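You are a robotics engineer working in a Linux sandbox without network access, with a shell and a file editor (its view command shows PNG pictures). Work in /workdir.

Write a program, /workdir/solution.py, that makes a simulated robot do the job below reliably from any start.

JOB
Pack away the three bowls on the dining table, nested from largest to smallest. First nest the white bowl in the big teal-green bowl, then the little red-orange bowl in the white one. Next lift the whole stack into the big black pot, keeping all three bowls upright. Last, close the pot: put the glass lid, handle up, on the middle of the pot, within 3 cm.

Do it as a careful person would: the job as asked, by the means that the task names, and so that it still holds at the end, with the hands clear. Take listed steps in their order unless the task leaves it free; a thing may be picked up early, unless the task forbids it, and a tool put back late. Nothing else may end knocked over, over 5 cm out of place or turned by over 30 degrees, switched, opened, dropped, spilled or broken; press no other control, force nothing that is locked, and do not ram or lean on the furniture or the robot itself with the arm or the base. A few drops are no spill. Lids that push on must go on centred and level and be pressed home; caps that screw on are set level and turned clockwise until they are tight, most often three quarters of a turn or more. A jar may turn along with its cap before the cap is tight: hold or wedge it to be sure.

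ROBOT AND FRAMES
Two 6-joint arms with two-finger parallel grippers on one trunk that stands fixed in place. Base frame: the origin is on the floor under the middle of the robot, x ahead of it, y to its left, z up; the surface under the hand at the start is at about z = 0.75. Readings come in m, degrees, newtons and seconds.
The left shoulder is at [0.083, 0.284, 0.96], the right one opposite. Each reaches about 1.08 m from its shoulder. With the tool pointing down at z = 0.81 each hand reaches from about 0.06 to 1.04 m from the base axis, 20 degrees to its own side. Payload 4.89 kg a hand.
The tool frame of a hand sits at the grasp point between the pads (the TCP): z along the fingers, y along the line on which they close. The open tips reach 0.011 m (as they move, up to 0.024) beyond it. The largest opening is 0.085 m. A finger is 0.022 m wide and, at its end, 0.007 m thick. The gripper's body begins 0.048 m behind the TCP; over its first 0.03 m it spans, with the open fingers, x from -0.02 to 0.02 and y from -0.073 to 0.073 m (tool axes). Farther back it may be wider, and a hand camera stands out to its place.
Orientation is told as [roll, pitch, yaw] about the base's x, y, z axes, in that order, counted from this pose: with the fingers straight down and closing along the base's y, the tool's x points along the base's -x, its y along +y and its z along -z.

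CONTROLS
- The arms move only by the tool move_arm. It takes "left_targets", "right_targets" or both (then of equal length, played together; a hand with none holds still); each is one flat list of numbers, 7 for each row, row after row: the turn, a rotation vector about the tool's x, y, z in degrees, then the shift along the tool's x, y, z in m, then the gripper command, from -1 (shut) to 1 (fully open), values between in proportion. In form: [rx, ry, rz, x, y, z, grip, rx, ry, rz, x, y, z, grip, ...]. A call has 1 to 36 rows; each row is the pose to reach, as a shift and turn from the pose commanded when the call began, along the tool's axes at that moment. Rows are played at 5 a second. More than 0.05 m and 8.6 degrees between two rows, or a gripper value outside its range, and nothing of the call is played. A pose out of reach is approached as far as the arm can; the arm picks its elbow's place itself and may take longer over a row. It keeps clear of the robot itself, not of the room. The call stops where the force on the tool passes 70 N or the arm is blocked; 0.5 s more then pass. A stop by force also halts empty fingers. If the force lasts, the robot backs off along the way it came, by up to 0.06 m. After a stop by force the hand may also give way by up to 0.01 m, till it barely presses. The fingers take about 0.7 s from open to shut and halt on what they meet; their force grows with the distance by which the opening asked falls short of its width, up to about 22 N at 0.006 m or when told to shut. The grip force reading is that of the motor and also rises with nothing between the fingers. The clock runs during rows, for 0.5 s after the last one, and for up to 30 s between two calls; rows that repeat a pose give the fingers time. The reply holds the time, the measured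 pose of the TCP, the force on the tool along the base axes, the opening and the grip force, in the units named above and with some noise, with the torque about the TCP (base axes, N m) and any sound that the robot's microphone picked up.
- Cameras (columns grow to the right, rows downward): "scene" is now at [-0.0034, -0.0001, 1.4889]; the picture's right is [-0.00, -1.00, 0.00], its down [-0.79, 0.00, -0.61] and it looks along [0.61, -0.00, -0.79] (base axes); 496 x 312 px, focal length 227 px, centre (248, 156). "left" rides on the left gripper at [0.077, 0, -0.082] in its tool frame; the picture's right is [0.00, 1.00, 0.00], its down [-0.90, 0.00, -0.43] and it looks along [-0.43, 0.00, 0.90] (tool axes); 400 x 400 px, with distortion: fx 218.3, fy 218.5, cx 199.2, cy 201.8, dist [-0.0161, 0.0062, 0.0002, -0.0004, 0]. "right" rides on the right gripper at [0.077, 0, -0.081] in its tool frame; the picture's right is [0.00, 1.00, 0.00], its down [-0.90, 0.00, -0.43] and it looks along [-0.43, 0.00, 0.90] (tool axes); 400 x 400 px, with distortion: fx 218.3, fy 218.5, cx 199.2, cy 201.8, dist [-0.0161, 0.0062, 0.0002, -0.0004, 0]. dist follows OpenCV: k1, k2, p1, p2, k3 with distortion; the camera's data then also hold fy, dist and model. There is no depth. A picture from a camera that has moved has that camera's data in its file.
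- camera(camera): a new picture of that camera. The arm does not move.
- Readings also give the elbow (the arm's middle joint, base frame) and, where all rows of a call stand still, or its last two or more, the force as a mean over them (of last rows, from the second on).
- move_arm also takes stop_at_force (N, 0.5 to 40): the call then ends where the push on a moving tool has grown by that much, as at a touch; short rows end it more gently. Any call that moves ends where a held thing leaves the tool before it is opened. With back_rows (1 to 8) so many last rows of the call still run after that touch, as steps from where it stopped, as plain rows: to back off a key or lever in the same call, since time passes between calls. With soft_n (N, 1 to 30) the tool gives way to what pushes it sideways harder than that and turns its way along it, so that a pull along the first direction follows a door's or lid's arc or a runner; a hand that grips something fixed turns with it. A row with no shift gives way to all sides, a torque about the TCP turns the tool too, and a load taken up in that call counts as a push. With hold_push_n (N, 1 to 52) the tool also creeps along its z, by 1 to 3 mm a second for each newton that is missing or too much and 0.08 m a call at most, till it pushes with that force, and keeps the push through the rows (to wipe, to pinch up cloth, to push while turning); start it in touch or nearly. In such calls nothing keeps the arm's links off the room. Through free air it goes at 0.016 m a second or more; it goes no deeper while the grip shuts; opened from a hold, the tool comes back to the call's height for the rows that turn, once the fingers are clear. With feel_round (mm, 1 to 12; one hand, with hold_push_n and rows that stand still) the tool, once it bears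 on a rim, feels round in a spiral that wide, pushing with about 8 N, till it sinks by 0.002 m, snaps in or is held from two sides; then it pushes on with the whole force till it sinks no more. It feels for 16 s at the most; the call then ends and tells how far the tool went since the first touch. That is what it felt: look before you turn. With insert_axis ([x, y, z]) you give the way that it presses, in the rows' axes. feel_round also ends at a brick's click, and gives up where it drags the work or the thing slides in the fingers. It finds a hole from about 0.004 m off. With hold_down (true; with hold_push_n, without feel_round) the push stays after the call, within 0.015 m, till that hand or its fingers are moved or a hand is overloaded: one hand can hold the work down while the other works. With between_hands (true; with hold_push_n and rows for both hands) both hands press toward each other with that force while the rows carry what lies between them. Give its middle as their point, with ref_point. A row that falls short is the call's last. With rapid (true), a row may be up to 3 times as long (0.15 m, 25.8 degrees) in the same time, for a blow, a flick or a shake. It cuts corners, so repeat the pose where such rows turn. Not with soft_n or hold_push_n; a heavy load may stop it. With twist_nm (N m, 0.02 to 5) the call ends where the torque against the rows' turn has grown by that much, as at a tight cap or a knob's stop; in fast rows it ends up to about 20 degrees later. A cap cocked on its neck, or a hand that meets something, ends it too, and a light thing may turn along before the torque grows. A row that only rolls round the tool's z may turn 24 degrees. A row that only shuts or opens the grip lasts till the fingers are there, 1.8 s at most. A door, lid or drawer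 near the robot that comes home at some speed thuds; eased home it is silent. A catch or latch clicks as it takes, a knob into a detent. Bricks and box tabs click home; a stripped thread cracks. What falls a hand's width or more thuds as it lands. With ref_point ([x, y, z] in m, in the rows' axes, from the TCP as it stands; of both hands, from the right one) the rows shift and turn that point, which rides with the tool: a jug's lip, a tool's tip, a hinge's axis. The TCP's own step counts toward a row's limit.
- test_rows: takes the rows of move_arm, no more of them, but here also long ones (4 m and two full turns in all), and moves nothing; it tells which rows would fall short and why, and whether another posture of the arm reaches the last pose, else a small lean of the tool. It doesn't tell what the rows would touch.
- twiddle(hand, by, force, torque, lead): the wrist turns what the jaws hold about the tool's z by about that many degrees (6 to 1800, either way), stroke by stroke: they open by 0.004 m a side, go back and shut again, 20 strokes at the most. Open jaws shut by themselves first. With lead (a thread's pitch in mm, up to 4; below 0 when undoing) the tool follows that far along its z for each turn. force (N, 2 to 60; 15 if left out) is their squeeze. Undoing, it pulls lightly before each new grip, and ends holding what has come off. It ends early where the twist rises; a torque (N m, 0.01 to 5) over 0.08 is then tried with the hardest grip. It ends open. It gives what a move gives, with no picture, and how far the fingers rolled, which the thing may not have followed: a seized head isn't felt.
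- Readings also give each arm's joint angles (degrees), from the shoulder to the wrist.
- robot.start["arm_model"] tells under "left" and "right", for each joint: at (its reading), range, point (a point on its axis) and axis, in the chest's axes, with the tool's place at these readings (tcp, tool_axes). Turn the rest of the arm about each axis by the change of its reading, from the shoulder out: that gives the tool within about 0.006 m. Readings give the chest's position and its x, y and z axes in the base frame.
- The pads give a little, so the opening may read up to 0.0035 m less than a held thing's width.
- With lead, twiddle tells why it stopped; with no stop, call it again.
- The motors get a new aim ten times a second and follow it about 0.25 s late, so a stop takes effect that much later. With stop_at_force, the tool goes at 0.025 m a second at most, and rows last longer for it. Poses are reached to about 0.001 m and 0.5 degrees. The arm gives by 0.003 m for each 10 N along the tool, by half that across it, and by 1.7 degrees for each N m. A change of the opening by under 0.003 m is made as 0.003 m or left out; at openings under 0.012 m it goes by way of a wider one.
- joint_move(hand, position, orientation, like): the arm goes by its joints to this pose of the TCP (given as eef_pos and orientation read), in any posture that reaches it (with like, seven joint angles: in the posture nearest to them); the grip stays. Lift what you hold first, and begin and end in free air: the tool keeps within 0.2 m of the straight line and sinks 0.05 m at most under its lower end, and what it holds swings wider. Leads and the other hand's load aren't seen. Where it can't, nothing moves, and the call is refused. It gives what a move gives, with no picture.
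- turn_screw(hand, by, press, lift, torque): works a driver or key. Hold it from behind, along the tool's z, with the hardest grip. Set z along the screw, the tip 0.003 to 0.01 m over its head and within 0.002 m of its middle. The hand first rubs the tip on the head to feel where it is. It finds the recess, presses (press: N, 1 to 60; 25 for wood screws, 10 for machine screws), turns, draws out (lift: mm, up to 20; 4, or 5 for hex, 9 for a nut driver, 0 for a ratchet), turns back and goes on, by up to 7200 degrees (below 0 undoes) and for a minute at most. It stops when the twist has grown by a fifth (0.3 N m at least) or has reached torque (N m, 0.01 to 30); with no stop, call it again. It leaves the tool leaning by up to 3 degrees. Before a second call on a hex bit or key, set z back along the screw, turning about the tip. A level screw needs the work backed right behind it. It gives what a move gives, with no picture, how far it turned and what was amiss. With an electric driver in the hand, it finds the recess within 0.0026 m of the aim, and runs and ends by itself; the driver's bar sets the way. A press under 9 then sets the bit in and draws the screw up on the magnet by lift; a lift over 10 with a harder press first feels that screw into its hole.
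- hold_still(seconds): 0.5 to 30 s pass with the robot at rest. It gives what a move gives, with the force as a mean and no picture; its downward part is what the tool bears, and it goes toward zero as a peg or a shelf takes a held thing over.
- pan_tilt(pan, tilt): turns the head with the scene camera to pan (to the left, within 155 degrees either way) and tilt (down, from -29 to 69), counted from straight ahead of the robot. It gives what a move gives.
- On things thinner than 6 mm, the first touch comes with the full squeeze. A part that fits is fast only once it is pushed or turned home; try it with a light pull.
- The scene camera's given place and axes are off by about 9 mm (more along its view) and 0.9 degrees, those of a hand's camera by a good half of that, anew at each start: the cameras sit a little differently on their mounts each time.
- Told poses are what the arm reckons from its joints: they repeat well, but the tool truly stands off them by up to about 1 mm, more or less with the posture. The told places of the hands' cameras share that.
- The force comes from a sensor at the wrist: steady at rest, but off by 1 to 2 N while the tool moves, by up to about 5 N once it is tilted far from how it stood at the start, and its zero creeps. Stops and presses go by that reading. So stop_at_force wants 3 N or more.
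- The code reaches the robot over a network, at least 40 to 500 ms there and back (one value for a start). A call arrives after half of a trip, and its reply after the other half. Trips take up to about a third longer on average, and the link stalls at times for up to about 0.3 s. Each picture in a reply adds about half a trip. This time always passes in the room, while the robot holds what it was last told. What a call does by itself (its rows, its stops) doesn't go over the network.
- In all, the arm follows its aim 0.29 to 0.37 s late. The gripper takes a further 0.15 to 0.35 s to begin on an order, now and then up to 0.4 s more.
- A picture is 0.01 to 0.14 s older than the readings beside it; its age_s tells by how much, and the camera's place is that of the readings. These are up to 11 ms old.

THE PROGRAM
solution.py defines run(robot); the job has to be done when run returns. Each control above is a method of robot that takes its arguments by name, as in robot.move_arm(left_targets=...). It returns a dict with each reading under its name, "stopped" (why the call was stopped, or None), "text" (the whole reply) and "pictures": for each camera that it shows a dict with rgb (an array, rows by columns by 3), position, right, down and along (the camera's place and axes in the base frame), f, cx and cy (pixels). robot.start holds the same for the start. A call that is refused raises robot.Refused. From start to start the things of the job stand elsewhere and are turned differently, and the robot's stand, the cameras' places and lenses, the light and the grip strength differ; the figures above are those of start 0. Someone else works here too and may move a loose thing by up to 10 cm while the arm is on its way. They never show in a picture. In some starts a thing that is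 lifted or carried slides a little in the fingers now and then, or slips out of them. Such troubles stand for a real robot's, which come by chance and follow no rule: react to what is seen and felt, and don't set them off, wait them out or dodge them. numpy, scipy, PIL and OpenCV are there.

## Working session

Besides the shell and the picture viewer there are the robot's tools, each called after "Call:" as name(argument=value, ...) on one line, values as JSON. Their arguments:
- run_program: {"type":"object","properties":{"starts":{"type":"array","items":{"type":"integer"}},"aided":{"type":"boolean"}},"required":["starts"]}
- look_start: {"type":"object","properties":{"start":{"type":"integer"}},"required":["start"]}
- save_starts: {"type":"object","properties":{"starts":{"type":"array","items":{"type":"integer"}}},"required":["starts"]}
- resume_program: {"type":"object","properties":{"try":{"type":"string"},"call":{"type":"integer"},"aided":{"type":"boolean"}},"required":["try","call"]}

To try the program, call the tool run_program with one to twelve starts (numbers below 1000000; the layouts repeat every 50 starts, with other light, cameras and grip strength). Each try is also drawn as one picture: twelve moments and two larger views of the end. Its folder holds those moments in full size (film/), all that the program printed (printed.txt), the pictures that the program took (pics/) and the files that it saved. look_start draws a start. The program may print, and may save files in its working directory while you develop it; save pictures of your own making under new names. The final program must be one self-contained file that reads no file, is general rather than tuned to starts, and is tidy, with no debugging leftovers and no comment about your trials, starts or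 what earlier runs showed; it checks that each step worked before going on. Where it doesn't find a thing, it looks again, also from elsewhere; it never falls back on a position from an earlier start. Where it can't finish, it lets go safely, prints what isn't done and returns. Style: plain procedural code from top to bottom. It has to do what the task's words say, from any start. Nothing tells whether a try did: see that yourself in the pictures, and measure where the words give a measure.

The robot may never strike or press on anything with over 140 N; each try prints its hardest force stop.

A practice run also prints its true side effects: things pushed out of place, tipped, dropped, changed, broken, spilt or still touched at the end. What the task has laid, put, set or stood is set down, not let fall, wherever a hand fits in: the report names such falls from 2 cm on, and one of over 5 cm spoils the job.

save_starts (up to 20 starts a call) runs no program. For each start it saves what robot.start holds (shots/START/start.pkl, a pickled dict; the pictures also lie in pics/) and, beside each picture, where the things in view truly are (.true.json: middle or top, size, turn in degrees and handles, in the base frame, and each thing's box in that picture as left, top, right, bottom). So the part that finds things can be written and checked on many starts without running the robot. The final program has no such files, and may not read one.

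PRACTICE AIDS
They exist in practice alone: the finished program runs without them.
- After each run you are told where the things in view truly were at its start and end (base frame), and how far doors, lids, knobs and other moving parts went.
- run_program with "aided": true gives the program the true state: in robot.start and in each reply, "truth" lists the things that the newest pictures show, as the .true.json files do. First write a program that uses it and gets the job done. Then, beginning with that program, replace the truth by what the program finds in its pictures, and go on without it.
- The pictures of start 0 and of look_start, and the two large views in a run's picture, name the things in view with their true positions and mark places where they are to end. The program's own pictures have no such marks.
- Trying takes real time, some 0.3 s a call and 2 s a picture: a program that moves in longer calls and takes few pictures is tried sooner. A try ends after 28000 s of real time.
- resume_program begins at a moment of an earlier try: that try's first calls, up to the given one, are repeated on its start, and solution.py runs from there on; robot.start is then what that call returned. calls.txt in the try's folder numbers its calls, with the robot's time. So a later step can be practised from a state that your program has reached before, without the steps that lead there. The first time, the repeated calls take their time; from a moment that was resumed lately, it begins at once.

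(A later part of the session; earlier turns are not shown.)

```bash
cd /workdir; awk '/held thing/{f=1} f' runs/022_start66/log.txt | cut -c1-170 | sed 's/ T=\[[^]]*\]//' | grep -v "^#[0-9]* pic" | sed -n 1,24p; echo ----; grep -E "reach|spot|TRUE" runs/022_start26/log.txt | cut -c1-190 | sed -n 12,75p
```

```text
#152 t=201.6 stow>set_in_pot>lift>carry left p=[0.4266, 0.0856, 0.9489] o=[-0.1, 0.1, -0.4] F=[0.2, -0.4, 0.9] w=0.0 STOP stopped in row 5 (left han
#152 t=201.6 stow>set_in_pot>lift>carry right p=[0.4256, -0.1122, 0.9488] o=[-1.3, 0.0, -0.1] F=[-0.4, 0.4, -10.3] w=0.0104 STOP stopped in row 5 (l
#153 t=204.2 stow>put_back>roll_down>lower>carry left p=[0.4263, 0.0856, 0.926] o=[-0.1, 0.1, -0.4] F=[-0.5, -0.8, -0.2] w=0.0 STOP stopped in row 10
#153 t=204.2 stow>put_back>roll_down>lower>carry right p=[0.4259, -0.1133, 0.926] o=[-1.1, 0.1, -0.1] F=[-0.3, -0.6, -8.7] w=0.0104 STOP stopped in
#154 t=206.0 stow>put_back>roll_down left p=[0.4266, 0.0859, 0.9855] o=[-0.1, 0.1, -0.3] F=[-0.1, -0.2, 0.2] w=0.0 
#155 t=209.2 stow>put_back>roll_down right p=[0.4254, -0.1437, 0.9187] o=[-0.8, 0.1, -0.1] F=[0.3, 0.0, -6.2] w=0.0088 
#156 t=212.6 stow>put_back>roll_down right p=[0.4249, -0.174, 0.9036] o=[-1.2, 0.0, -0.1] F=[0.3, 1.7, -6.1] w=0.0073 
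#157 t=216.0 stow>put_back>roll_down right p=[0.426, -0.2007, 0.8842] o=[0.5, 0.2, 0.0] F=[0.0, 2.8, -0.6] w=0.0068 
#158 t=219.5 stow>put_back>roll_down right p=[0.4259, -0.2223, 0.8552] o=[0.2, -0.1, 0.0] F=[-1.1, -3.2, 4.7] w=0.0091 
#159 t=224.9 stow>put_back>roll_down right p=[0.4261, -0.1162, 0.8528] o=[-0.1, -0.1, -0.2] F=[-0.2, -6.4, 4.7] w=0.0091 
#160 t=227.3 stow>put_back>let_go>grip left p=[0.4266, 0.0859, 0.9855] o=[-0.1, 0.1, -0.4] F=[0.2, -0.1, 0.1] w=0.0289 
#160 t=227.3 stow>put_back>let_go>grip right p=[0.4259, -0.1159, 0.854] o=[1.0, 0.0, -0.2] F=[-0.5, -0.5, 0.0] w=0.0291 
#161 t=229.1 stow>put_back>let_go left p=[0.4267, 0.0861, 1.0456] o=[-0.1, 0.1, -0.4] F=[0.0, -0.7, -0.2] w=0.0289 
#161 t=229.1 stow>put_back>let_go right p=[0.4262, -0.1133, 0.91] o=[-1.0, -0.2, -0.2] F=[-0.4, -0.5, 0.3] w=0.0291 
#162 t=231.1 stow>stack_in_pot>find>park>travel right p=[0.426, -0.1123, 1.1002] o=[-1.2, 0.0, -0.2] F=[-0.1, -0.7, 0.2] w=0.0291 
#163 t=234.3 stow>stack_in_pot>find>park>travel right p=[0.4508, -0.5197, 1.0996] o=[0.1, -0.1, -0.1] F=[-0.3, 0.6, 0.5] w=0.0291 
#164 t=236.1 stow>stack_in_pot>find>look_down>travel left p=[0.4264, 0.0861, 1.07] o=[-0.2, 0.0, -0.4] F=[0.2, -0.4, -0.9] w=0.0853 
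#165 t=238.6 stow>stack_in_pot>find>look_down>travel left p=[0.7195, 0.0314, 1.0695] o=[0.2, 0.1, -30.4] F=[0.1, -0.1, -0.4] w=0.0853 
      TRUE white [0.424, 0.0, 0.79] yaw 13.0 tilt 0 [0.757, 0.822]
      TRUE teal [0.425, -0.016, 0.795] yaw -179.0 tilt 0 [0.75, 0.841]
      TRUE red [0.427, 0.014, 0.786] yaw 86.0 tilt 1 [0.764, 0.808]
      spot pot left span 0.18 geo 0.45 cpu 0.3 [0.7197 0.0310 0.8835] tilt 0.3 ERR [-0.3 1.0] dz -0.5 truetilt 0
#167 t=241.7 stow>stack_in_pot>nested>find>look_down>travel left p=[0.4246, -0.0129, 1.0007] o=[0.1, 0.0, -49.8] F=[-0.1, -0.5, 0.7] w=0.0853 
#169 t=243.6 stow>stack_in_pot>nested>find>look_down left p=[0.4874, 0.0384, 1.0303] o=[-0.2, -0.1, -49.8] F=[0.0, -0.7, 0.6] w=0.0853 
----
      spot white left span 0.04 geo 0.49 cpu 0.2 [0.3154 0.3080 0.8107] tilt 0.3 ERR [-6.6 -3.0] dz -2.6 truetilt 0
      spot white left span 0.04 geo 0.39 cpu 0.2 [0.3275 0.3108 0.8111] tilt 0.6 ERR [5.5 -0.2] dz -2.2 truetilt 0
      spot white left span 0.04 geo 0.49 cpu 0.2 [0.3230 0.3047 0.8110] tilt 0.6 ERR [1.0 -6.3] dz -2.3 truetilt 0
      spot white left span 0.04 geo 0.47 cpu 0.2 [0.3227 0.3050 0.8105] tilt 0.6 ERR [0.7 -6.0] dz -2.8 truetilt 0
      spot pot left span 0.18 geo 0.47 cpu 0.3 [0.6432 0.0384 0.8832] tilt 0.3 ERR [-0.8 -0.6] dz -0.8 truetilt 0
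      spot teal left span 0.18 geo 0.43 cpu 0.2 [0.3852 0.0376 0.8387] tilt 0.3 ERR [-0.8 -0.4] dz -0.7 truetilt 0
      spot white left span 0.04 geo 0.07 cpu 0.5 NONE
      spot white left span 0.18 geo 0.48 cpu 0.2 [0.3213 0.3108 0.8132] tilt 0.2 ERR [-0.7 -0.2] dz -0.1 truetilt 0
#32 reach nest>free_sides>in_reach left hand would fall short: row 1, 2 (row 1: the arm would meet the robot's body; short by 0.014 m and 8.0 degrees; no clear posture reaches the last pose 
#34 reach nest>free_sides>in_reach left hand would fall short: row 1, 2 (row 1: the arm would meet the robot's body; short by 0.014 m and 13.0 degrees; no clear posture reaches the last pose
#36 reach nest>free_sides>in_reach left hand would fall short: row 2 (row 2: the arm would meet the robot's body; short by 0.076 m and 0.0 degrees; another posture of the arm reaches the las
      spot white left span 0.12 geo 0.49 cpu 0.1 [0.3213 0.3109 0.8132] tilt 0.2 ERR [-0.7 -0.1] dz -0.1 truetilt 0
      spot white left span 0.006 geo 0.28 cpu 0.1 [0.3217 0.3107 0.8134] tilt 0.2 ERR [-0.3 -0.3] dz 0.1 truetilt 0
      TRUE white [0.322, 0.314, 0.803] yaw 165.0 tilt 3 [0.765, 0.841]
      spot white left span 0.025 geo 0.22 cpu 0.2 [0.3219 0.3120 0.8335] tilt 3.0 ERR [-0.1 -2.0] dz 5.2 truetilt 3
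      TRUE white [0.386, 0.037, 0.897] yaw 165.0 tilt 7 [0.853, 0.94]
      spot white left span 0.025 geo 0.11 cpu 0.2 [0.3856 0.0324 0.9271] tilt 7.0 ERR [-0.4 -4.6] dz 10.8 truetilt 7
      spot teal left span 0.13 geo 0.27 cpu 0.1 [0.3850 0.0379 0.8389] tilt 0.3 ERR [-1.0 -0.1] dz -0.5 truetilt 0
      TRUE white [0.386, 0.035, 0.789] yaw 165.0 tilt 0 [0.757, 0.822]
      spot teal left span 0.18 geo 0.45 cpu 0.2 [0.3850 0.0378 0.8391] tilt 0.3 ERR [-1.0 -0.2] dz -0.3 truetilt 0
      spot white left span 0.04 geo 0.49 cpu 0.2 [0.3856 0.0350 0.8193] tilt 0.4 ERR [-0.4 0.0] dz -1.0 truetilt 0
      spot teal left span 0.18 geo 0.44 cpu 0.2 [0.3847 0.0377 0.8393] tilt 0.5 ERR [-1.3 -0.3] dz -0.1 truetilt 0
      spot white left span 0.04 geo 0.48 cpu 0.2 [0.3854 0.0349 0.8193] tilt 0.0 ERR [-0.6 -0.1] dz -1.0 truetilt 0
      spot red left span 0.04 geo 0.03 cpu 0.5 NONE
      spot red left span 0.18 geo 0.38 cpu 0.2 [0.5593 0.3686 0.7920] tilt 1.4 ERR [-0.7 -1.4] dz 1.5 truetilt 2
      spot red left span 0.12 geo 0.41 cpu 0.1 [0.5594 0.3693 0.7917] tilt 1.4 ERR [-0.6 -0.7] dz 1.2 truetilt 2
      spot red left span 0.006 geo 0.20 cpu 0.1 [0.5597 0.3688 0.7914] tilt 1.4 ERR [-0.3 -1.2] dz 0.9 truetilt 2
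      TRUE red [0.56, 0.371, 0.794] yaw 89.0 tilt 3 [0.77, 0.819]
      spot red left span 0.025 geo 0.24 cpu 0.2 [0.5598 0.3696 0.8127] tilt 2.1 ERR [-0.2 -1.4] dz 1.2 truetilt 3
      TRUE red [0.386, 0.033, 0.888] yaw 89.0 tilt 7 [0.861, 0.916]
      spot red left span 0.025 geo 0.31 cpu 0.2 [0.3856 0.0301 0.9066] tilt 5.6 ERR [-0.4 -2.9] dz 4.1 truetilt 7
      spot white left span 0.13 geo 0.48 cpu 0.1 [0.3858 0.0349 0.8195] tilt 0.0 ERR [-0.2 -0.1] dz -0.8 truetilt 0
      TRUE red [0.387, 0.034, 0.785] yaw 90.0 tilt 0 [0.764, 0.807]
      spot teal left span 0.18 geo 0.44 cpu 0.3 [0.3852 0.0376 0.8391] tilt 0.5 ERR [-0.8 -0.4] dz -0.3 truetilt 0
      spot white left span 0.04 geo 0.48 cpu 0.2 [0.3858 0.0348 0.8189] tilt 0.3 ERR [-0.2 -0.2] dz -1.4 truetilt 0
      spot red left span 0.04 geo 0.47 cpu 0.2 [0.3863 0.0336 0.8040] tilt 0.6 ERR [-0.7 -0.4] dz -1.5 truetilt 0
      spot pot left span 0.18 geo 0.46 cpu 0.3 [0.6435 0.0385 0.8832] tilt 0.4 ERR [-0.5 -0.5] dz -0.8 truetilt 0
      spot teal left span 0.18 geo 0.44 cpu 0.3 [0.3851 0.0377 0.8393] tilt 0.3 ERR [-0.9 -0.3] dz -0.1 truetilt 0
      spot white left span 0.04 geo 0.49 cpu 0.2 [0.3855 0.0348 0.8195] tilt 0.3 ERR [-0.5 -0.2] dz -0.8 truetilt 0
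      spot red left span 0.04 geo 0.44 cpu 0.2 [0.3862 0.0336 0.8037] tilt 0.4 ERR [-0.8 -0.4] dz -1.8 truetilt 0
      spot teal left+right span 0.12 geo 0.36 cpu 0.1 [0.3855 0.0385 0.8392] tilt 0.3 ERR [-0.5 0.5] dz -0.2 truetilt 0
      spot teal left+right span 0.006 geo 0.42 cpu 0.1 [0.3859 0.0384 0.8389] tilt 0.3 ERR [-0.1 0.4] dz -0.5 truetilt 0
      TRUE white [0.386, 0.036, 0.813] yaw 166.0 tilt 0 [0.78, 0.846]
      TRUE teal [0.385, 0.039, 0.819] yaw 2.0 tilt 0 [0.773, 0.865]
      TRUE red [0.387, 0.035, 0.809] yaw 90.0 tilt 0 [0.787, 0.831]
      spot teal left+right span 0.025 geo 0.27 cpu 0.3 [0.3854 0.0390 0.8620] tilt 1.2 ERR [-0.6 0.0] dz -0.4 truetilt 0
      TRUE white [0.644, 0.036, 0.946] yaw 165.0 tilt 0 [0.913, 0.979]
      TRUE teal [0.644, 0.039, 0.952] yaw 1.0 tilt 0 [0.905, 0.998]
      TRUE red [0.645, 0.035, 0.942] yaw 90.0 tilt 0 [0.92, 0.964]
      spot pot left+right span 0.13 geo 0.42 cpu 0.2 [0.6441 0.0397 0.8832] tilt 0.5 ERR [0.1 0.7] dz -0.8 truetilt 0
      TRUE white [0.385, 0.033, 0.789] yaw 165.0 tilt 0 [0.757, 0.822]
      TRUE teal [0.385, 0.035, 0.795] yaw 1.0 tilt 0 [0.75, 0.841]
      TRUE red [0.386, 0.032, 0.785] yaw 90.0 tilt 0 [0.764, 0.807]
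      spot pot left span 0.18 geo 0.46 cpu 0.4 [0.6436 0.0386 0.8833] tilt 0.4 ERR [-0.4 -0.4] dz -0.7 truetilt 0
      spot teal left span 0.18 geo 0.42 cpu 0.3 [0.3838 0.0349 0.8391] tilt 0.4 ERR [-1.2 -0.1] dz -0.3 truetilt 0
      spot white left span 0.04 geo 0.47 cpu 0.2 [0.3841 0.0325 0.8192] tilt 0.5 ERR [-0.9 -0.5] dz -1.1 truetilt 0
      spot red left span 0.04 geo 0.46 cpu 0.2 [0.3847 0.0314 0.8037] tilt 0.8 ERR [-1.3 -0.6] dz -1.8 truetilt 0
      spot teal left+right span 0.12 geo 0.37 cpu 0.1 [0.3846 0.0355 0.8394] tilt 0.4 ERR [-0.4 0.5] dz -0.0 truetilt 0
      spot teal left+right span 0.006 geo 0.42 cpu 0.1 [0.3846 0.0356 0.8391] tilt 0.5 ERR [-0.4 0.6] dz -0.3 truetilt 0
      TRUE white [0.385, 0.033, 0.813] yaw 165.0 tilt 0 [0.78, 0.846]
      TRUE teal [0.385, 0.035, 0.819] yaw 1.0 tilt 0 [0.773, 0.865]
      TRUE red [0.386, 0.032, 0.809] yaw 90.0 tilt 0 [0.787, 0.831]
      spot teal left+right span 0.025 geo 0.29 cpu 0.4 [0.3846 0.0355 0.8623] tilt 1.5 ERR [-0.4 0.5] dz -0.1 truetilt 0
      TRUE white [0.644, 0.035, 0.943] yaw 165.0 tilt 2 [0.908, 0.978]
```

```bash
cd /workdir; cat dev/build.sh; wc -l dev/core.py; ls runs | tail -8; grep -n "stow" runs/022_start26/log.txt | head -80
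```

```text
#!/bin/sh
cd /workdir; if [ "$1" = final ]; then cp dev/core.py solution.py; else cat dev/core.py dev/harness.py > solution.py; fi; python3 -c "import ast;ast.parse(open('solution.py').read())"; python3 -m pyflakes dev/core.py 2>/dev/null; wc -l solution.py
956 dev/core.py
021_start25
021_start26
021_start27
021_start28
021_start29
022_start26
022_start60
022_start66
122:#105 t=139.2 stow>stack_in_pot>find>look_down>travel left p=[0.3843, 0.0375, 1.0703] o=[-0.1, -0.3, -49.7] F=[0.0, 0.4, 0.3] T=[-0.07, 0.0, -0.03] w=0.0851 
123:#106 t=141.5 stow>stack_in_pot>find>look_down>travel left p=[0.6435, 0.0373, 1.0701] o=[0.1, -0.1, -33.4] F=[-0.2, 0.4, 0.3] T=[-0.08, -0.05, -0.03] w=0.0851 
124:#107 pic25 left stow>stack_in_pot>find>look_down
126:#108 t=144.3 stow>stack_in_pot>nested>find>look_down>travel left p=[0.3848, 0.038, 0.9998] o=[0.1, 0.0, -49.6] F=[0.6, 0.1, 0.4] T=[-0.01, 0.07, -0.02] w=0.0851 
127:#109 pic26 left stow>stack_in_pot>nested>find>look_down
131:#111 t=148.7 stow>take>travel left p=[0.3851, 0.1364, 0.9305] o=[-0.2, 0.3, 0.0] F=[-0.5, 0.3, 0.7] T=[-0.05, -0.09, 0.0] w=0.0275 
132:#111 t=148.7 stow>take>travel right p=[0.3846, -0.0609, 0.9307] o=[0.0, 0.1, 0.2] F=[0.3, -0.5, -1.0] T=[0.07, 0.02, 0.01] w=0.0284 
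133:#112 t=151.0 stow>take>travel left p=[0.3851, 0.136, 0.9055] o=[0.4, -0.1, 0.0] F=[0.0, 0.6, 0.6] T=[-0.09, 0.0, 0.0] w=0.0275 
134:#112 t=151.0 stow>take>travel right p=[0.3854, -0.0611, 0.9057] o=[0.0, 0.1, -0.3] F=[0.2, -0.3, 0.1] T=[0.04, 0.03, 0.02] w=0.0284 
135:#113 pic27 left stow>take
136:#114 pic28 right stow>take
138:#115 t=155.5 stow>take left p=[0.3855, 0.1371, 0.8455] o=[-0.1, -0.1, 0.0] F=[0.2, 0.4, 0.7] T=[-0.07, 0.03, -0.01] w=0.0275 
139:#115 t=155.5 stow>take right p=[0.386, -0.0597, 0.8452] o=[0.0, -0.3, 0.1] F=[0.1, -0.1, -0.9] T=[0.02, 0.01, 0.01] w=0.0284 
140:#116 pic29 left stow>take
141:#117 pic30 right stow>take
143:#118 t=157.5 stow>take>grip left p=[0.3854, 0.1379, 0.8454] o=[-0.8, -0.1, -0.5] F=[-1.4, 4.3, 0.9] T=[-0.57, -0.01, -0.26] w=0.0112 
144:#118 t=157.5 stow>take>grip right p=[0.387, -0.0604, 0.8451] o=[0.9, -0.3, -0.2] F=[1.8, -2.2, -0.9] T=[0.46, -0.03, -0.17] w=0.0112 
145:#119 t=159.2 stow>set_in_pot>lift>carry left p=[0.3845, 0.1378, 0.8683] o=[-1.1, 0.0, -0.5] F=[-2.0, 2.0, -4.5] T=[-0.66, 0.01, -0.31] w=0.0112 
146:#119 t=159.2 stow>set_in_pot>lift>carry right p=[0.3863, -0.0605, 0.8691] o=[1.0, -0.2, -0.2] F=[2.5, -1.2, -6.1] T=[0.48, 0.06, -0.18] w=0.0112 
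150:#120 pic31 left stow>set_in_pot>lift
151:#121 pic32 right stow>set_in_pot>lift
153:#122 t=162.1 stow>set_in_pot>lift>carry left p=[0.385, 0.1375, 1.0009] o=[-1.1, 0.0, -0.6] F=[-2.1, 2.4, -4.9] T=[-0.71, 0.11, -0.32] w=0.0112 
154:#122 t=162.1 stow>set_in_pot>lift>carry right p=[0.3864, -0.0609, 1.0015] o=[0.9, -0.3, -0.3] F=[2.8, -1.9, -5.5] T=[0.59, 0.0, -0.25] w=0.0112 
155:#124 t=165.3 stow>set_in_pot>line_up>carry left p=[0.6435, 0.1383, 1.0011] o=[-1.1, 0.0, -0.6] F=[-3.8, 1.8, -4.5] T=[-0.6, -0.01, -0.36] w=0.0112 
156:#124 t=165.3 stow>set_in_pot>line_up>carry right p=[0.644, -0.0599, 1.0023] o=[1.0, -0.4, -0.4] F=[2.8, -2.3, -5.5] T=[0.64, -0.12, -0.28] w=0.0108 
160:#125 pic33 left stow>set_in_pot>line_up
161:#126 pic34 right stow>set_in_pot>line_up
163:#127 t=170.9 stow>set_in_pot>lower>carry left p=[0.6435, 0.1386, 0.9392] o=[-1.5, 0.1, -0.8] F=[-2.1, 2.5, -3.4] T=[-0.75, 0.0, -0.37] w=0.0103 STOP stopped in row 23 (right hand): the force on the tool changed by as much as was asked; the
164:#127 t=170.9 stow>set_in_pot>lower>carry right p=[0.6441, -0.0606, 0.94] o=[0.9, -0.4, -0.4] F=[3.0, -1.8, -6.8] T=[0.43, 0.11, -0.06] w=0.0099 STOP stopped in row 23 (right hand): the force on the tool changed by as much as was asked; the
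165:#128 t=172.5 stow>put_back>carry left p=[0.6438, 0.1388, 1.0023] o=[-1.4, 0.1, -0.8] F=[-2.7, 3.8, -4.0] T=[-0.69, -0.01, -0.38] w=0.0103 
166:#128 t=172.5 stow>put_back>carry right p=[0.6441, -0.06, 1.0037] o=[0.6, -0.4, -0.3] F=[2.6, -3.3, -6.9] T=[0.45, -0.01, -0.17] w=0.0099 
167:#129 t=173.6 stow>put_back>carry left p=[0.6438, 0.1388, 1.0024] o=[-1.4, 0.1, -0.8] F=[-2.9, 3.6, -4.2] T=[-0.67, -0.03, -0.36] w=0.0103 
168:#129 t=173.6 stow>put_back>carry right p=[0.6441, -0.06, 1.0037] o=[0.6, -0.4, -0.3] F=[2.5, -3.8, -6.9] T=[0.5, -0.02, -0.19] w=0.0099 
169:#130 t=176.7 stow>put_back>carry left p=[0.384, 0.1372, 1.002] o=[-0.7, 0.1, -0.2] F=[-2.3, 4.2, -5.1] T=[-0.36, 0.01, -0.2] w=0.0092 
170:#130 t=176.7 stow>put_back>carry right p=[0.385, -0.0631, 1.003] o=[0.7, -0.3, -0.3] F=[2.8, -4.6, -4.7] T=[0.5, 0.05, -0.23] w=0.0097 
171:#131 t=184.4 stow>put_back>lower>carry left p=[0.384, 0.1377, 0.9023] o=[-0.6, 0.1, -0.2] F=[-1.4, 5.4, -5.0] T=[-0.42, 0.06, -0.15] w=0.0092 
172:#131 t=184.4 stow>put_back>lower>carry right p=[0.3855, -0.0627, 0.9036] o=[0.7, -0.2, -0.3] F=[1.7, -4.5, -5.1] T=[0.41, -0.03, -0.19] w=0.0097 
173:#132 t=188.9 stow>put_back>lower>carry left p=[0.3846, 0.1372, 0.8521] o=[-1.0, 0.0, -0.4] F=[-2.4, 3.4, -1.8] T=[-0.33, -0.02, -0.12] w=0.0092 STOP stopped in row 19 (right hand): the force on the tool changed by as much as was asked; the
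174:#132 t=188.9 stow>put_back>lower>carry right p=[0.3853, -0.0632, 0.8527] o=[0.9, -0.3, -0.5] F=[0.6, -5.3, -1.7] T=[0.45, 0.07, -0.12] w=0.0097 STOP stopped in row 19 (right hand): the force on the tool changed by as much as was asked; the
175:#133 t=191.0 stow>put_back>let_go>grip left p=[0.3845, 0.1372, 0.8523] o=[-1.3, -0.1, -0.5] F=[0.0, 0.0, 0.4] T=[-0.02, 0.0, -0.03] w=0.0297 
176:#133 t=191.0 stow>put_back>let_go>grip right p=[0.3852, -0.0636, 0.8525] o=[1.5, -0.4, -0.6] F=[0.2, -0.2, -0.6] T=[0.03, 0.04, 0.01] w=0.0299 
177:#134 t=192.7 stow>put_back>let_go left p=[0.3846, 0.136, 0.9119] o=[-0.3, 0.0, 0.0] F=[0.1, 0.3, -0.4] T=[-0.04, 0.02, -0.05] w=0.0297 
178:#134 t=192.7 stow>put_back>let_go right p=[0.3848, -0.0621, 0.9133] o=[0.0, 0.0, -0.1] F=[0.6, -0.5, -0.9] T=[0.07, 0.09, 0.0] w=0.0299 
179:#135 t=194.7 stow>stack_in_pot>find>park>travel right p=[0.3839, -0.0621, 1.1] o=[0.0, 0.0, -0.1] F=[1.0, 0.2, -0.7] T=[-0.03, 0.13, 0.0] w=0.0299 
180:#136 t=198.0 stow>stack_in_pot>find>park>travel right p=[0.4516, -0.5199, 1.0996] o=[0.1, 0.0, -0.1] F=[-0.1, -0.5, -0.9] T=[0.06, -0.01, 0.01] w=0.0299 
181:#137 t=199.7 stow>stack_in_pot>find>look_down>travel left p=[0.3844, 0.1356, 1.0708] o=[-0.1, -0.2, 0.0] F=[-0.4, 0.5, -0.7] T=[-0.08, -0.06, -0.03] w=0.0847 
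182:#138 t=202.0 stow>stack_in_pot>find>look_down>travel left p=[0.644, 0.0397, 1.0687] o=[-0.2, 0.2, -32.9] F=[-0.7, 0.3, -0.1] T=[-0.05, -0.1, -0.04] w=0.0847 
186:#139 pic35 left stow>stack_in_pot>find>look_down
188:#140 t=204.8 stow>stack_in_pot>nested>find>look_down>travel left p=[0.3854, 0.0378, 0.9997] o=[0.0, -0.2, -49.9] F=[0.0, 0.0, 0.0] T=[0.0, 0.0, -0.02] w=0.0847 
189:#141 pic36 left stow>stack_in_pot>nested>find>look_down
193:#143 t=209.2 stow>take>travel left p=[0.3835, 0.1343, 0.9304] o=[0.0, 0.2, 0.2] F=[-0.4, -0.2, 0.0] T=[0.03, -0.08, -0.02] w=0.0284 
194:#143 t=209.2 stow>take>travel right p=[0.382, -0.0637, 0.9301] o=[0.0, -0.3, 0.3] F=[0.1, -0.1, -0.7] T=[0.01, 0.01, 0.02] w=0.0268 
195:#144 t=211.6 stow>take>travel left p=[0.3834, 0.1332, 0.9053] o=[0.1, -0.2, 0.1] F=[-0.3, 0.2, 0.2] T=[-0.02, -0.04, -0.01] w=0.0284 
196:#144 t=211.6 stow>take>travel right p=[0.384, -0.0637, 0.9053] o=[0.0, 0.2, -0.1] F=[0.9, -0.4, 0.3] T=[0.05, 0.14, 0.01] w=0.0268 
197:#145 pic37 left stow>take
198:#146 pic38 right stow>take
200:#147 t=215.9 stow>take left p=[0.3848, 0.1336, 0.8455] o=[0.1, -0.2, -0.4] F=[0.2, 0.1, 0.5] T=[-0.02, 0.01, 0.0] w=0.0284 
201:#147 t=215.9 stow>take right p=[0.3843, -0.0637, 0.8455] o=[0.0, 0.2, -0.1] F=[-0.2, 0.0, -0.6] T=[0.0, -0.03, 0.02] w=0.0268 
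202:#148 pic39 left stow>take
203:#149 pic40 right stow>take
205:#150 t=217.8 stow>take>grip left p=[0.3843, 0.1341, 0.8456] o=[-0.7, -0.1, -0.7] F=[-3.9, 1.7, 0.2] T=[-0.52, 0.0, -0.26] w=0.0112 
206:#150 t=217.8 stow>take>grip right p=[0.3848, -0.0641, 0.8457] o=[0.8, -0.4, -0.5] F=[1.5, -3.9, -0.4] T=[0.56, 0.04, -0.21] w=0.0112 
207:#151 t=219.6 stow>set_in_pot>lift>carry left p=[0.3846, 0.1344, 0.8686] o=[-0.9, 0.1, -0.6] F=[-2.8, 1.7, -5.6] T=[-0.65, -0.09, -0.31] w=0.0112 
208:#151 t=219.6 stow>set_in_pot>lift>carry right p=[0.3855, -0.0638, 0.8692] o=[1.0, -0.3, -0.4] F=[3.2, -1.3, -5.7] T=[0.58, 0.13, -0.2] w=0.0108 
212:#152 pic41 left stow>set_in_pot>lift
213:#153 pic42 right stow>set_in_pot>lift
215:#154 t=222.5 stow>set_in_pot>lift>carry left p=[0.3846, 0.1344, 1.0015] o=[-0.9, 0.1, -0.7] F=[-2.5, 1.8, -5.2] T=[-0.75, -0.01, -0.31] w=0.0112 
216:#154 t=222.5 stow>set_in_pot>lift>carry right p=[0.3852, -0.064, 1.0027] o=[0.9, -0.3, -0.5] F=[2.8, -1.7, -6.2] T=[0.64, 0.03, -0.21] w=0.0108 
217:#156 t=225.7 stow>set_in_pot>line_up>carry left p=[0.6443, 0.1376, 1.0001] o=[-0.5, 0.2, -0.5] F=[-3.4, 3.8, -5.0] T=[-0.39, -0.12, -0.25] w=0.0103 
218:#156 t=225.7 stow>set_in_pot>line_up>carry right p=[0.6445, -0.0611, 1.0024] o=[0.7, -0.2, -0.5] F=[2.8, -4.0, -5.3] T=[0.5, 0.01, -0.28] w=0.0103 
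222:#157 pic43 left stow>set_in_pot>line_up
223:#158 pic44 right stow>set_in_pot>line_up
225:#159 t=233.1 stow>set_in_pot>lower>carry left p=[0.644, 0.1379, 0.912] o=[-0.5, 0.2, -0.5] F=[-2.4, 4.3, -5.6] T=[-0.45, 0.04, -0.24] w=0.0103 
226:#159 t=233.1 stow>set_in_pot>lower>carry right p=[0.6445, -0.0608, 0.9145] o=[0.8, -0.2, -0.5] F=[2.8, -4.8, -5.7] T=[0.66, 0.0, -0.27] w=0.0103 
227:#161 t=234.3 stow>set_in_pot>line_up>carry left p=[0.644, 0.1384, 0.912] o=[-0.5, 0.2, -0.5] F=[-2.3, 6.0, -5.1] T=[-0.39, 0.04, -0.24] w=0.0103 
228:#161 t=234.3 stow>set_in_pot>line_up>carry right p=[0.6446, -0.0603, 0.9145] o=[0.8, -0.2, -0.5] F=[3.0, -6.1, -5.9] T=[0.56, 0.05, -0.27] w=0.0103 
232:#162 pic45 left stow>set_in_pot>line_up
233:#163 pic46 right stow>set_in_pot>line_up
235:#164 t=238.9 stow>set_in_pot>lower>carry left p=[0.6443, 0.1384, 0.8662] o=[-0.7, 0.2, -0.7] F=[-2.3, 2.1, 0.4] T=[-0.27, 0.0, -0.09] w=0.0103 STOP stopped in row 18 (left hand): the force on the tool changed by as much as was asked; the 
236:#164 t=238.9 stow>set_in_pot>lower>carry right p=[0.6445, -0.0604, 0.8672] o=[1.2, -0.2, -0.5] F=[1.6, -2.4, -5.0] T=[0.51, -0.03, -0.22] w=0.0103 STOP stopped in row 18 (left hand): the force on the tool changed by as much as was asked; the 
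```

```bash
cd /workdir; sed -n 1,480p dev/core.py
```

```text
"""Nests three bowls, lifts the stack into the pot and closes the pot with its lid.

Every thing is found by its round rim. The left hand moves the single bowls, both
hands lift the stack by opposite sides of its rim, and the right hand moves the lid.

A rim's pose is (x, y, z, tilt about x, tilt about y) in metres and radians.
A hand's pose is (x, y, z, roll, pitch, yaw) in metres and degrees.
"""

import cv2
import numpy as np
from scipy.ndimage import map_coordinates
from scipy.optimize import least_squares
from scipy.signal import fftconvolve
from scipy.spatial.transform import Rotation

UP = np.array([0.0, 0.0, 1.0])
TABLE = 0.75

# Each rim: its radius, its height over the thing's foot, and half its thickness.
RIMS = {
    "teal": (0.103, 0.0894, 0.002),
    "white": (0.0731, 0.0633, 0.002),
    "red": (0.0478, 0.0415, 0.002),
    "pot": (0.1275, 0.134, 0.0035),
    "lid": (0.1254, 0.0038, 0.0036),
}
BOWLS = ("teal", "white", "red")
WALL_SLOPE = 14.0
BOWL_FLOOR = 0.007
POT_FLOOR = 0.005
POT_HEIGHT = 0.132
# How much lower the stack reaches, at most, when it hangs from one hand.
HANGING = 0.13

HANDS = ("left", "right")
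SIDE = {"left": 1, "right": -1}
ARM_BASE = {"left": np.array([0.06, 0.42, 0.0]), "right": np.array([0.06, -0.42, 0.0])}
PARKED = {"left": np.array([0.45, 0.52, 1.1, 0, 0, 0]), "right": np.array([0.45, -0.52, 1.1, 0, 0, 0])}
WIDE = 0.085
FINGER_TIP = 0.024
CLEAR_HEIGHT = 0.93
VIEW_HEIGHT = {"teal": 1.0, "white": 0.95, "red": 0.93, "pot": 1.07, "lid": 1.05}

# How far a rim's height and tilt may be off what is expected.
KNOWN = (0.001, 0.005)
LOOSE = (0.008, 0.05)
FREE = (0.012, 0.2)
ATTEMPTS = 10

link = {}                                 # the robot
readings = {}                             # its newest readings
opening = {hand: WIDE for hand in HANDS}  # the opening asked of each gripper
attitude = {}                             # the angles asked of each hand
mount = {camera: np.zeros(6) for camera in (*HANDS, "scene")}  # each camera's shift and turn on its mount
place = {}                                # each rim's last known pose
load = {}                                 # the thing in hand, its hands and where it came from
fallen = set()                            # things that may not stand upright


# ---------------------------------------------------------------- geometry

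def turn(vector):
    return Rotation.from_rotvec(vector).as_matrix()


def bearing(degrees):
    return np.array([np.cos(np.radians(degrees)), np.sin(np.radians(degrees)), 0.0])


def heading(vector):
    return np.degrees(np.arctan2(vector[1], vector[0]))


def way(start, goal):
    """The level vector from one pose to another."""
    return np.r_[goal[:2] - start[:2], 0.0]


def distance(start, goal):
    return np.linalg.norm(way(start, goal))


def moved(pose, offset):
    return np.r_[pose[:3] + offset, pose[3:]]


def tool_axes(angles):
    return Rotation.from_euler("xyz", angles, degrees=True).as_matrix() * [-1, 1, -1]


def tool_pose(tips, axes):
    """The hand's pose that has these axes and its shut fingertips at this point."""
    return np.r_[tips - FINGER_TIP * axes[:, 2], Rotation.from_matrix(axes * [-1, 1, -1]).as_euler("xyz", degrees=True)]


def rim_axes(pose):
    return turn([pose[3], pose[4], 0])


def tilt(pose):
    return np.degrees(np.hypot(pose[3], pose[4]))


def standing(name, point, height=0.0):
    """The rim's pose when the thing stands upright at this point, so high over the table."""
    return np.array([point[0], point[1], TABLE + height + RIMS[name][1], 0.0, 0.0])


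def foot_height(name):
    return place[name][2] - RIMS[name][1] - TABLE


def ring_points(name, pose, angles):
    """Points on the rim's middle line, and the outward direction at each."""
    outward = np.c_[np.cos(angles), np.sin(angles), 0 * angles] @ rim_axes(pose).T
    return pose[:3] + RIMS[name][0] * outward, outward


# ---------------------------------------------------------------- moving the hands

def tool(hand):
    return np.r_[readings[hand + "_eef_pos"], readings[hand + "_orientation"]]


def holds(hand):
    return opening[hand] == 0 and readings[hand + "_width"] > 0.0015


def targets(paths):
    """The rows for each hand's path; a path begins with the pose that the hand has."""
    arguments = {}
    for hand, (start, *poses) in paths.items():
        axes, rows = tool_axes(start[3:]), []
        for pose in poses:
            spin = Rotation.from_matrix(axes.T @ tool_axes(pose[3:])).as_rotvec(degrees=True)
            rows += [*spin, *(pose[:3] - start[:3]) @ axes, 2 * opening[hand] / WIDE - 1]
        arguments[hand + "_targets"] = [float(value) for value in rows]
    return arguments


def in_reach(routes):
    paths = {hand: [tool(hand), *route] for hand, route in routes.items()}
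    return "every row is in reach" in link["robot"].test_rows(**targets(paths))["text"]


def follow(lines, step, **options):
    """Takes each hand along its straight line. False if the move was stopped."""
    count = max(max(np.linalg.norm((goal - start)[:3]) / step, np.abs(goal - start)[3:].sum() / 8)
                for start, goal in lines.values())
    count = int(np.clip(np.ceil(count), 1, 35))
    paths = {hand: [*np.linspace(start, goal, count + 1), goal] for hand, (start, goal) in lines.items()}
    readings.update(link["robot"].move_arm(**targets(paths), **options))
    attitude.update({hand: goal[3:] for hand, (_, goal) in lines.items()})
    return not readings["stopped"]


def move(goals, step=0.04, **options):
    return follow({hand: (tool(hand), goal) for hand, goal in goals.items()}, step, **options)


def shift(hands, offset, step, angles=None, **options):
    """Moves the hands all alike, so that they don't strain what they hold between them."""
    lines = {hand: (np.r_[0, 0, 0, attitude[hand]], np.r_[offset, attitude[hand] if angles is None else angles])
             for hand in hands}
    return follow(lines, step, **options)


def travel(goals):
    """Takes empty hands up, across and down to their goals."""
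    tops = {hand: np.r_[goal[:2], max(goal[2], CLEAR_HEIGHT), goal[3:]] for hand, goal in goals.items()}
    low = {hand: moved(tool(hand), (top[2] - tool(hand)[2]) * UP)
           for hand, top in tops.items() if tool(hand)[2] < top[2] - 0.02}
    if low:
        move(low)
    move(tops)
    if any(goal[2] < CLEAR_HEIGHT for goal in goals.values()):
        move(goals, 0.004, stop_at_force=8)


def park(hands):
    goals = {hand: PARKED[hand] for hand in hands if not holds(hand) and distance(tool(hand), PARKED[hand]) > 0.02}
    if goals:
        travel(goals)


def grip(hands, width):
    opening.update({hand: width for hand in hands})
    readings.update(link["robot"].move_arm(**targets({hand: [tool(hand)] * 2 for hand in hands})))


# ---------------------------------------------------------------- pictures

def project(view, points, correction=None):
    """Pixels and depths of base-frame points."""
    fix = mount[view["camera"]] if correction is None else correction
    local = ((points - view["position"]) @ view["axes"] - fix[:3]) @ turn(fix[3:])
    depth = local[..., 2]
    flat = np.clip(local[..., :2] / np.maximum(depth, 1e-3)[..., None], -3, 3)
    x, y = flat[..., 0], flat[..., 1]
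    k1, k2, p1, p2, k3 = view["dist"]
    r2 = x * x + y * y
    gain = 1 + r2 * (k1 + r2 * (k2 + r2 * k3))
    u = x * gain + 2 * p1 * x * y + p2 * (r2 + 2 * x * x)
    v = y * gain + 2 * p2 * x * y + p1 * (r2 + 2 * y * y)
    return np.stack([u, v], -1) * view["focal"] + view["centre"], depth


def gripper_blocks(hand):
    """Corner points of convex blocks that together cover a gripper."""
    pose, half = tool(hand), max(readings[hand + "_width"], 0) / 2
    tip = FINGER_TIP - 0.013 * (2 * half / WIDE) ** 2.5
    blocks = [[(x, y, z) for x in (-0.02, 0.02) for y in (-0.04, 0.04) for z in (-0.07, -0.048)]]
    for side in (-1, 1):
        finger = [(half, tip), (half + 0.013, tip), (half, tip - 0.045), (half + 0.013, tip - 0.045)]
        knuckle = [(half, tip - 0.044), (half + 0.03, tip - 0.044), (0.005, -0.07), (0.075, -0.07)]
        blocks.append([(x, side * y, z) for x in (-0.012, 0.012) for y, z in finger])
        blocks.append([(x, side * y, z) for x in (-0.02, 0.02) for y, z in knuckle])
    return [pose[:3] + np.array(block) @ tool_axes(pose[3:]).T for block in blocks]


def blanked(view, blocks):
    """The view without what these convex blocks hide."""
    hidden = np.zeros(view["clear"].shape, np.uint8)
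    for block in blocks:
        pixels, depth = project(view, block)
        if depth.min() > 0.005:
            cv2.fillConvexPoly(hidden, cv2.convexHull(pixels.astype(np.int32)), 1)
    return {**view, "clear": view["clear"] * (1 - cv2.dilate(hidden, np.ones((7, 7), np.uint8)))}


def without(views, name):
    """The views without the parts that this thing covers."""
    rim, outward = ring_points(name, place[name], np.linspace(0, 2 * np.pi, 36))
    radius, height, tube = RIMS[name]
    belly = rim - 0.25 * radius * outward - 0.7 * height * rim_axes(place[name])[:, 2]
    return [blanked(view, [np.vstack([rim + tube * outward, belly])]) for view in views]


def make_view(camera, picture):
    rgb = cv2.GaussianBlur(picture["rgb"].astype(np.float32), (0, 0), 0.7)
    view = {
        "camera": camera,
        "rgb": rgb,
        "light": cv2.GaussianBlur(rgb.mean(2), (0, 0), 8) + 30,
        "clear": np.pad(np.ones((rgb.shape[0] - 8, rgb.shape[1] - 8), np.float32), 4),
        "position": np.array(picture["position"], float),
        "axes": np.array([picture["right"], picture["down"], picture["along"]], float).T,
        "focal": np.array([picture["f"], picture.get("fy", picture["f"])], float),
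        "centre": np.array([picture["cx"], picture["cy"]], float),
        "dist": picture.get("dist", np.zeros(5)),
    }
    return blanked(view, gripper_blocks("left") + gripper_blocks("right"))


def photograph(cameras):
    return [make_view(camera, link["robot"].camera(camera=camera)["pictures"][camera]) for camera in cameras]


def sample(image, pixels):
    return map_coordinates(image, [pixels[..., 1], pixels[..., 0]], order=1, mode="constant")


def shade(view, name):
    """An image that is high on this thing's rim and low beside it."""
    r, g, b = np.moveaxis(view["rgb"], 2, 0)
    return {"teal": g - r, "red": r - g}.get(name, view["rgb"].min(2)) / view["light"]


def tint(view, name):
    """An image that is 1 where the colour suits the inside of this thing."""
    r, g, b = np.moveaxis(view["rgb"], 2, 0) + 5
    top = view["rgb"].max(2)
    spread = top - view["rgb"].min(2) - 5
    return {
        "teal": (g > 1.2 * r) & (g > 0.95 * b),
        "white": (spread < 0.3 * top) & (top > 70),
        "red": (r > 1.7 * g) & (g > 0.95 * b),
        "pot": top < 70,
        "lid": (spread < 0.36 * top) & (top > 45),
    }[name].astype(np.float32)


# ---------------------------------------------------------------- fitting rims

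def rim_sides(name):
    """The edges of a rim that show well: 1 is the outer one, -1 the inner one."""
    return (1,) if name in BOWLS else (1, -1)


def search(views, name, pose, span):
    """Likely places of the rim in the plane of this pose: a score, the pose and its share of fitting colour."""
    radius, _, tube = RIMS[name]
    cell = max(0.002, span / 150)
    axes = rim_axes(pose)
    reach, ring = int(span / cell), int((radius + 0.012) / cell)
    steps = np.arange(-reach - ring, reach + ring + 1) * cell
    plane = pose[:3] + steps[:, None, None] * axes[:, 0] + steps[None, :, None] * axes[:, 1]
    kx, ky = np.mgrid[-ring:ring + 1, -ring:ring + 1] * cell
    kr = np.hypot(kx, ky) + 1e-9
    inside = ((kr > 0.6 * radius) & (kr < 0.95 * radius)).astype(float)
    edges, colour, seen = 0, 0, 1e-3
    for view in views:
        pixels, depth = project(view, plane)
        clear = sample(view["clear"], pixels) * (depth > 0.02)
        dv, du = [sample(slope, pixels) for slope in np.gradient(shade(view, name))]
        gx, gy = [du * step[..., 0] + dv * step[..., 1] for step in np.gradient(pixels, axis=(0, 1))]
        strength = du ** 2 + dv ** 2
        weight = clear * strength / (strength + 0.04 ** 2) / (np.hypot(gx, gy) + 1e-9)
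        pixel = np.linalg.norm(view["position"] - pose[:3]) / view["focal"][0]
        half = tube if name in BOWLS else max(tube, cell, pixel)
        for side in rim_sides(name):
            band = np.exp(-0.5 * ((kr - radius - side * half) / cell) ** 2)
            band *= side / band.sum() / len(rim_sides(name))
            edges = edges + (fftconvolve(gx * weight, band * kx / kr, "valid")
                             + fftconvolve(gy * weight, band * ky / kr, "valid"))
        colour = colour + fftconvolve(sample(tint(view, name), pixels) * clear, inside, "valid")
        seen = seen + fftconvolve(clear, inside, "valid")
    colour = np.clip(colour / seen, 0, 1)
    score = edges * (0.2 + 0.8 * colour)
    if name == "lid":
        # Only the grey glass tells the lid from the open pot.
        score *= colour > 0.7
    least, apart, places = max(0.02, 0.4 * score.max()), int(0.6 * radius / cell), []
    while len(places) < 4 and score.max() > least:
        i, j = np.unravel_index(score.argmax(), score.shape)
        places.append((score[i, j], np.r_[plane[i + ring, j + ring], pose[3:]], colour[i, j]))
        score[max(0, i - apart):i + apart + 1, max(0, j - apart):j + apart + 1] = 0
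    return places


def find_edges(view, name, pose, window):
    """The rim's edges within so many pixels of this pose's outline, and how many should show.

    Each edge is a row: angle on the rim, pixel, outward normal, side, and the
    scale that allows for wider edges close to the camera.
    """
    angles = np.linspace(0, 2 * np.pi, 120, endpoint=False)
    each = np.arange(len(angles))
    points, outward = ring_points(name, pose, angles)
    pixels, depth = project(view, points)
    usable, depth = depth > 0.02, np.maximum(depth, 0.02)
    tangent = project(view, ring_points(name, pose, angles + 0.01)[0])[0] - pixels
    tangent /= np.linalg.norm(tangent, axis=1, keepdims=True) + 1e-9
    normal = tangent[:, ::-1] * [1, -1]
    normal *= np.sign(np.sum(normal * (project(view, points + 0.002 * outward)[0] - pixels), 1))[:, None]
    if name in BOWLS:
        # Where the outer wall shows, the bowl's outline isn't its rim.
        wall = outward - np.tan(np.radians(WALL_SLOPE)) * rim_axes(pose)[:, 2]
        usable &= np.sum(wall * (view["position"] - points), 1) < 0.02 * depth
    scale = np.clip(0.2 / depth, 1, 3)[:, None]
    offsets = np.arange(-window - 1, window + 1.25, 0.5)
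    image, found, expected = shade(view, name), [], 0
    for side in rim_sides(name):
        base = pixels + normal * (side * RIMS[name][2] * view["focal"][0] / depth)[:, None]
        line = base[:, None] + offsets[None, :, None] * (scale * normal)[:, None]
        strips = [sample(image, line + along * (scale * tangent)[:, None]) for along in (-1, 0, 1)]
        profile = sum(strips) / 3
        slope = side * (profile[:, :-2] - profile[:, 2:]) * (sample(view["clear"], line[:, 1:-1]) > 0.5)
        best = np.clip((slope * (1 - 0.4 * (offsets[1:-1] / window) ** 2)).argmax(1), 1, slope.shape[1] - 2)
        a, b, c = (slope[each, best + k] for k in (-1, 0, 1))
        offset = offsets[best + 1] + 0.25 * (a - c) / np.minimum(a - 2 * b + c, -1e-9)
        sideways = np.abs(strips[2] - strips[0])[each, best + 1] / 2
        shown = usable & (sample(view["clear"], base) > 0.5)
        good = shown & (b > 0.015) & (b >= a) & (b >= c) & (sideways < 0.4 * b)
        found.append(np.c_[angles, base + offset[:, None] * scale * normal, normal, side + 0 * angles, scale][good])
        expected += shown.sum()
    return np.vstack(found), expected


def misfit(view, name, pose, edges, correction=None):
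    """Distances in pixels from the found edges to the outline of the rim at this pose."""
    pixels, depth = project(view, ring_points(name, pose, edges[:, 0])[0], correction)
    thickness = edges[:, 5] * RIMS[name][2] * view["focal"][0] / np.maximum(depth, 0.02)
    return (np.sum((edges[:, 1:3] - pixels) * edges[:, 3:5], 1) - thickness) / edges[:, 6]


def off_fingers(name, pose):
    """How far the rim of a bowl in the left hand would pass beside its place between the pads."""
    if name != load.get("name") or holders() != ["left"]:
        return 0.0
    hand = tool("left")
    local = (hand[:3] - pose[:3]) @ rim_axes(pose)
    nearest = ring_points(name, pose, np.arctan2(local[1:2], local[:1]))[0][0]
    return (nearest - hand[:3]) @ tool_axes(hand[3:])[:, 1] - 0.002


def refine(views, name, pose, expected, slack):
    """Fits a pose to the rim's edges. Returns it with a score of up to 0.5 for how much fits."""
    start, spread = np.r_[pose[:2], expected[2:]], np.array([0.05, 0.05, slack[0], slack[1], slack[1]])

    def errors(trial):
        return np.concatenate([misfit(view, name, trial, edges) for view, (edges, _) in zip(views, found)])

    def cost(trial, scale):
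        error = errors(trial)
        softened = np.sign(error) * scale * np.sqrt(np.log1p((error / scale) ** 2))
        return np.r_[softened, 2 * (trial - start) / spread, off_fingers(name, trial) / 0.001]

    for window in (7, 4, 2.5):
        found = [find_edges(view, name, pose, window) for view in views]
        pose = least_squares(cost, pose, x_scale=[0.002, 0.002, 0.002, 0.02, 0.02], max_nfev=12, args=(window / 4,)).x
    fitting = np.sum(np.abs(errors(pose)) < 1.2)
    share = fitting / max(1, sum(count for _, count in found))
    return pose, share * min(0.5, fitting / 120 / len(rim_sides(name)))


def spot(views, name, guesses, span, slack, least):
    """The rim's best pose within span of these guesses, or None if none scores enough."""
    rises = (0,) if slack == KNOWN else (-slack[0], 0, slack[0])
    places = [(*found, guess) for guess in guesses for rise in rises
              for found in search(views, name, moved(guess, rise * UP), span)]
    best = None
    for _, start, colour, guess in sorted(places, key=lambda found: -found[0])[:16]:
        pose, score = refine(views, name, start, guess, slack)
        score *= 0.3 + 0.7 * colour
        if score > least and distance(pose, guess) < 1.5 * span:
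            best, least = pose, score
    return best


def track(views, name, span, slack=KNOWN):
    """Updates a thing's place from close views that show part of its rim. False if they don't."""
    pose = spot(views, name, [place[name]], span, slack, 0.06)
    if pose is not None:
        place[name] = pose
    return pose is not None


def handle_heading(view, pose):
    """The direction of the lid's handle in degrees, from 0 to 180."""
    reach = np.r_[[-0.037] * 4, np.linspace(-0.03, 0.03, 15), [0.037] * 4]
    height = np.r_[np.linspace(0.028, 0.046, 4), [0.056] * 15, np.linspace(0.046, 0.028, 4)]
    headings = np.arange(0, 180, 1.5)
    arches = np.array([np.outer(reach, bearing(angle)) + np.outer(height, UP) for angle in headings])
    pixels, depth = project(view, pose[:3] + arches @ rim_axes(pose).T)
    normal = np.gradient(pixels, axis=1)[..., ::-1] * [1, -1]
    normal /= np.linalg.norm(normal, axis=2, keepdims=True) + 1e-9
    slopes = [np.gradient(view["rgb"][..., channel] / view["light"]) for channel in (0, 2)]
    score = 0
    for side in (-1, 1):
        contrast = 0
        for half in (0.006, 0.0075, 0.009):
            edge = pixels + normal * (side * half * view["focal"][0] / depth)[..., None]
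            across = sum(np.abs(sample(du, edge) * normal[..., 0] + sample(dv, edge) * normal[..., 1])
                         for dv, du in slopes)
            contrast = np.maximum(contrast, across * sample(view["clear"], edge))
        score = score + np.mean(contrast / (contrast + 0.08), 1)
    return headings[score.argmax()]


# ---------------------------------------------------------------- finding things

def levels(name, point):
    """The poses in which a thing may stand at this point."""
    return [standing(name, point, height) for height in ((0, POT_HEIGHT) if name == "lid" else (0,))]


def resting_poses(name, point):
    """The poses, upright, leaning or on its side, in which a fallen thing may lie at this point."""
    poses = levels(name, point)
    for lean, step in ((0.3, 45), (0.6, 45), (1.08, 20))[:3 if name in BOWLS else 2]:
        height = poses[0][2] + RIMS[name][0] * (np.sin(lean) if name == "lid" else 0.13)
        poses += [np.r_[point[:2], height, lean * bearing(angle)[:2]] for angle in range(0, 360, step)]
    return poses


def spot_fallen(views, name, point):
    """The pose of a thing that may lean in any direction, from two views."""
    rough = [found for pose in resting_poses(name, point) for found in search(views, name, pose, 0.16)]
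    points = []
    for _, pose, _ in sorted(rough, key=lambda found: -found[0]):
        if len(points) < 3 and all(distance(pose, other) > 0.03 for other in points):
            points.append(pose)
    return spot(views, name, [pose for other in points for pose in resting_poses(name, other)], 0.03, FREE, 0.18)


def spot_from_head(view, name):
    return spot([view], name, levels(name, (0.6, 0.0)), 0.6, (0.01, 0.02), 0.18)
```

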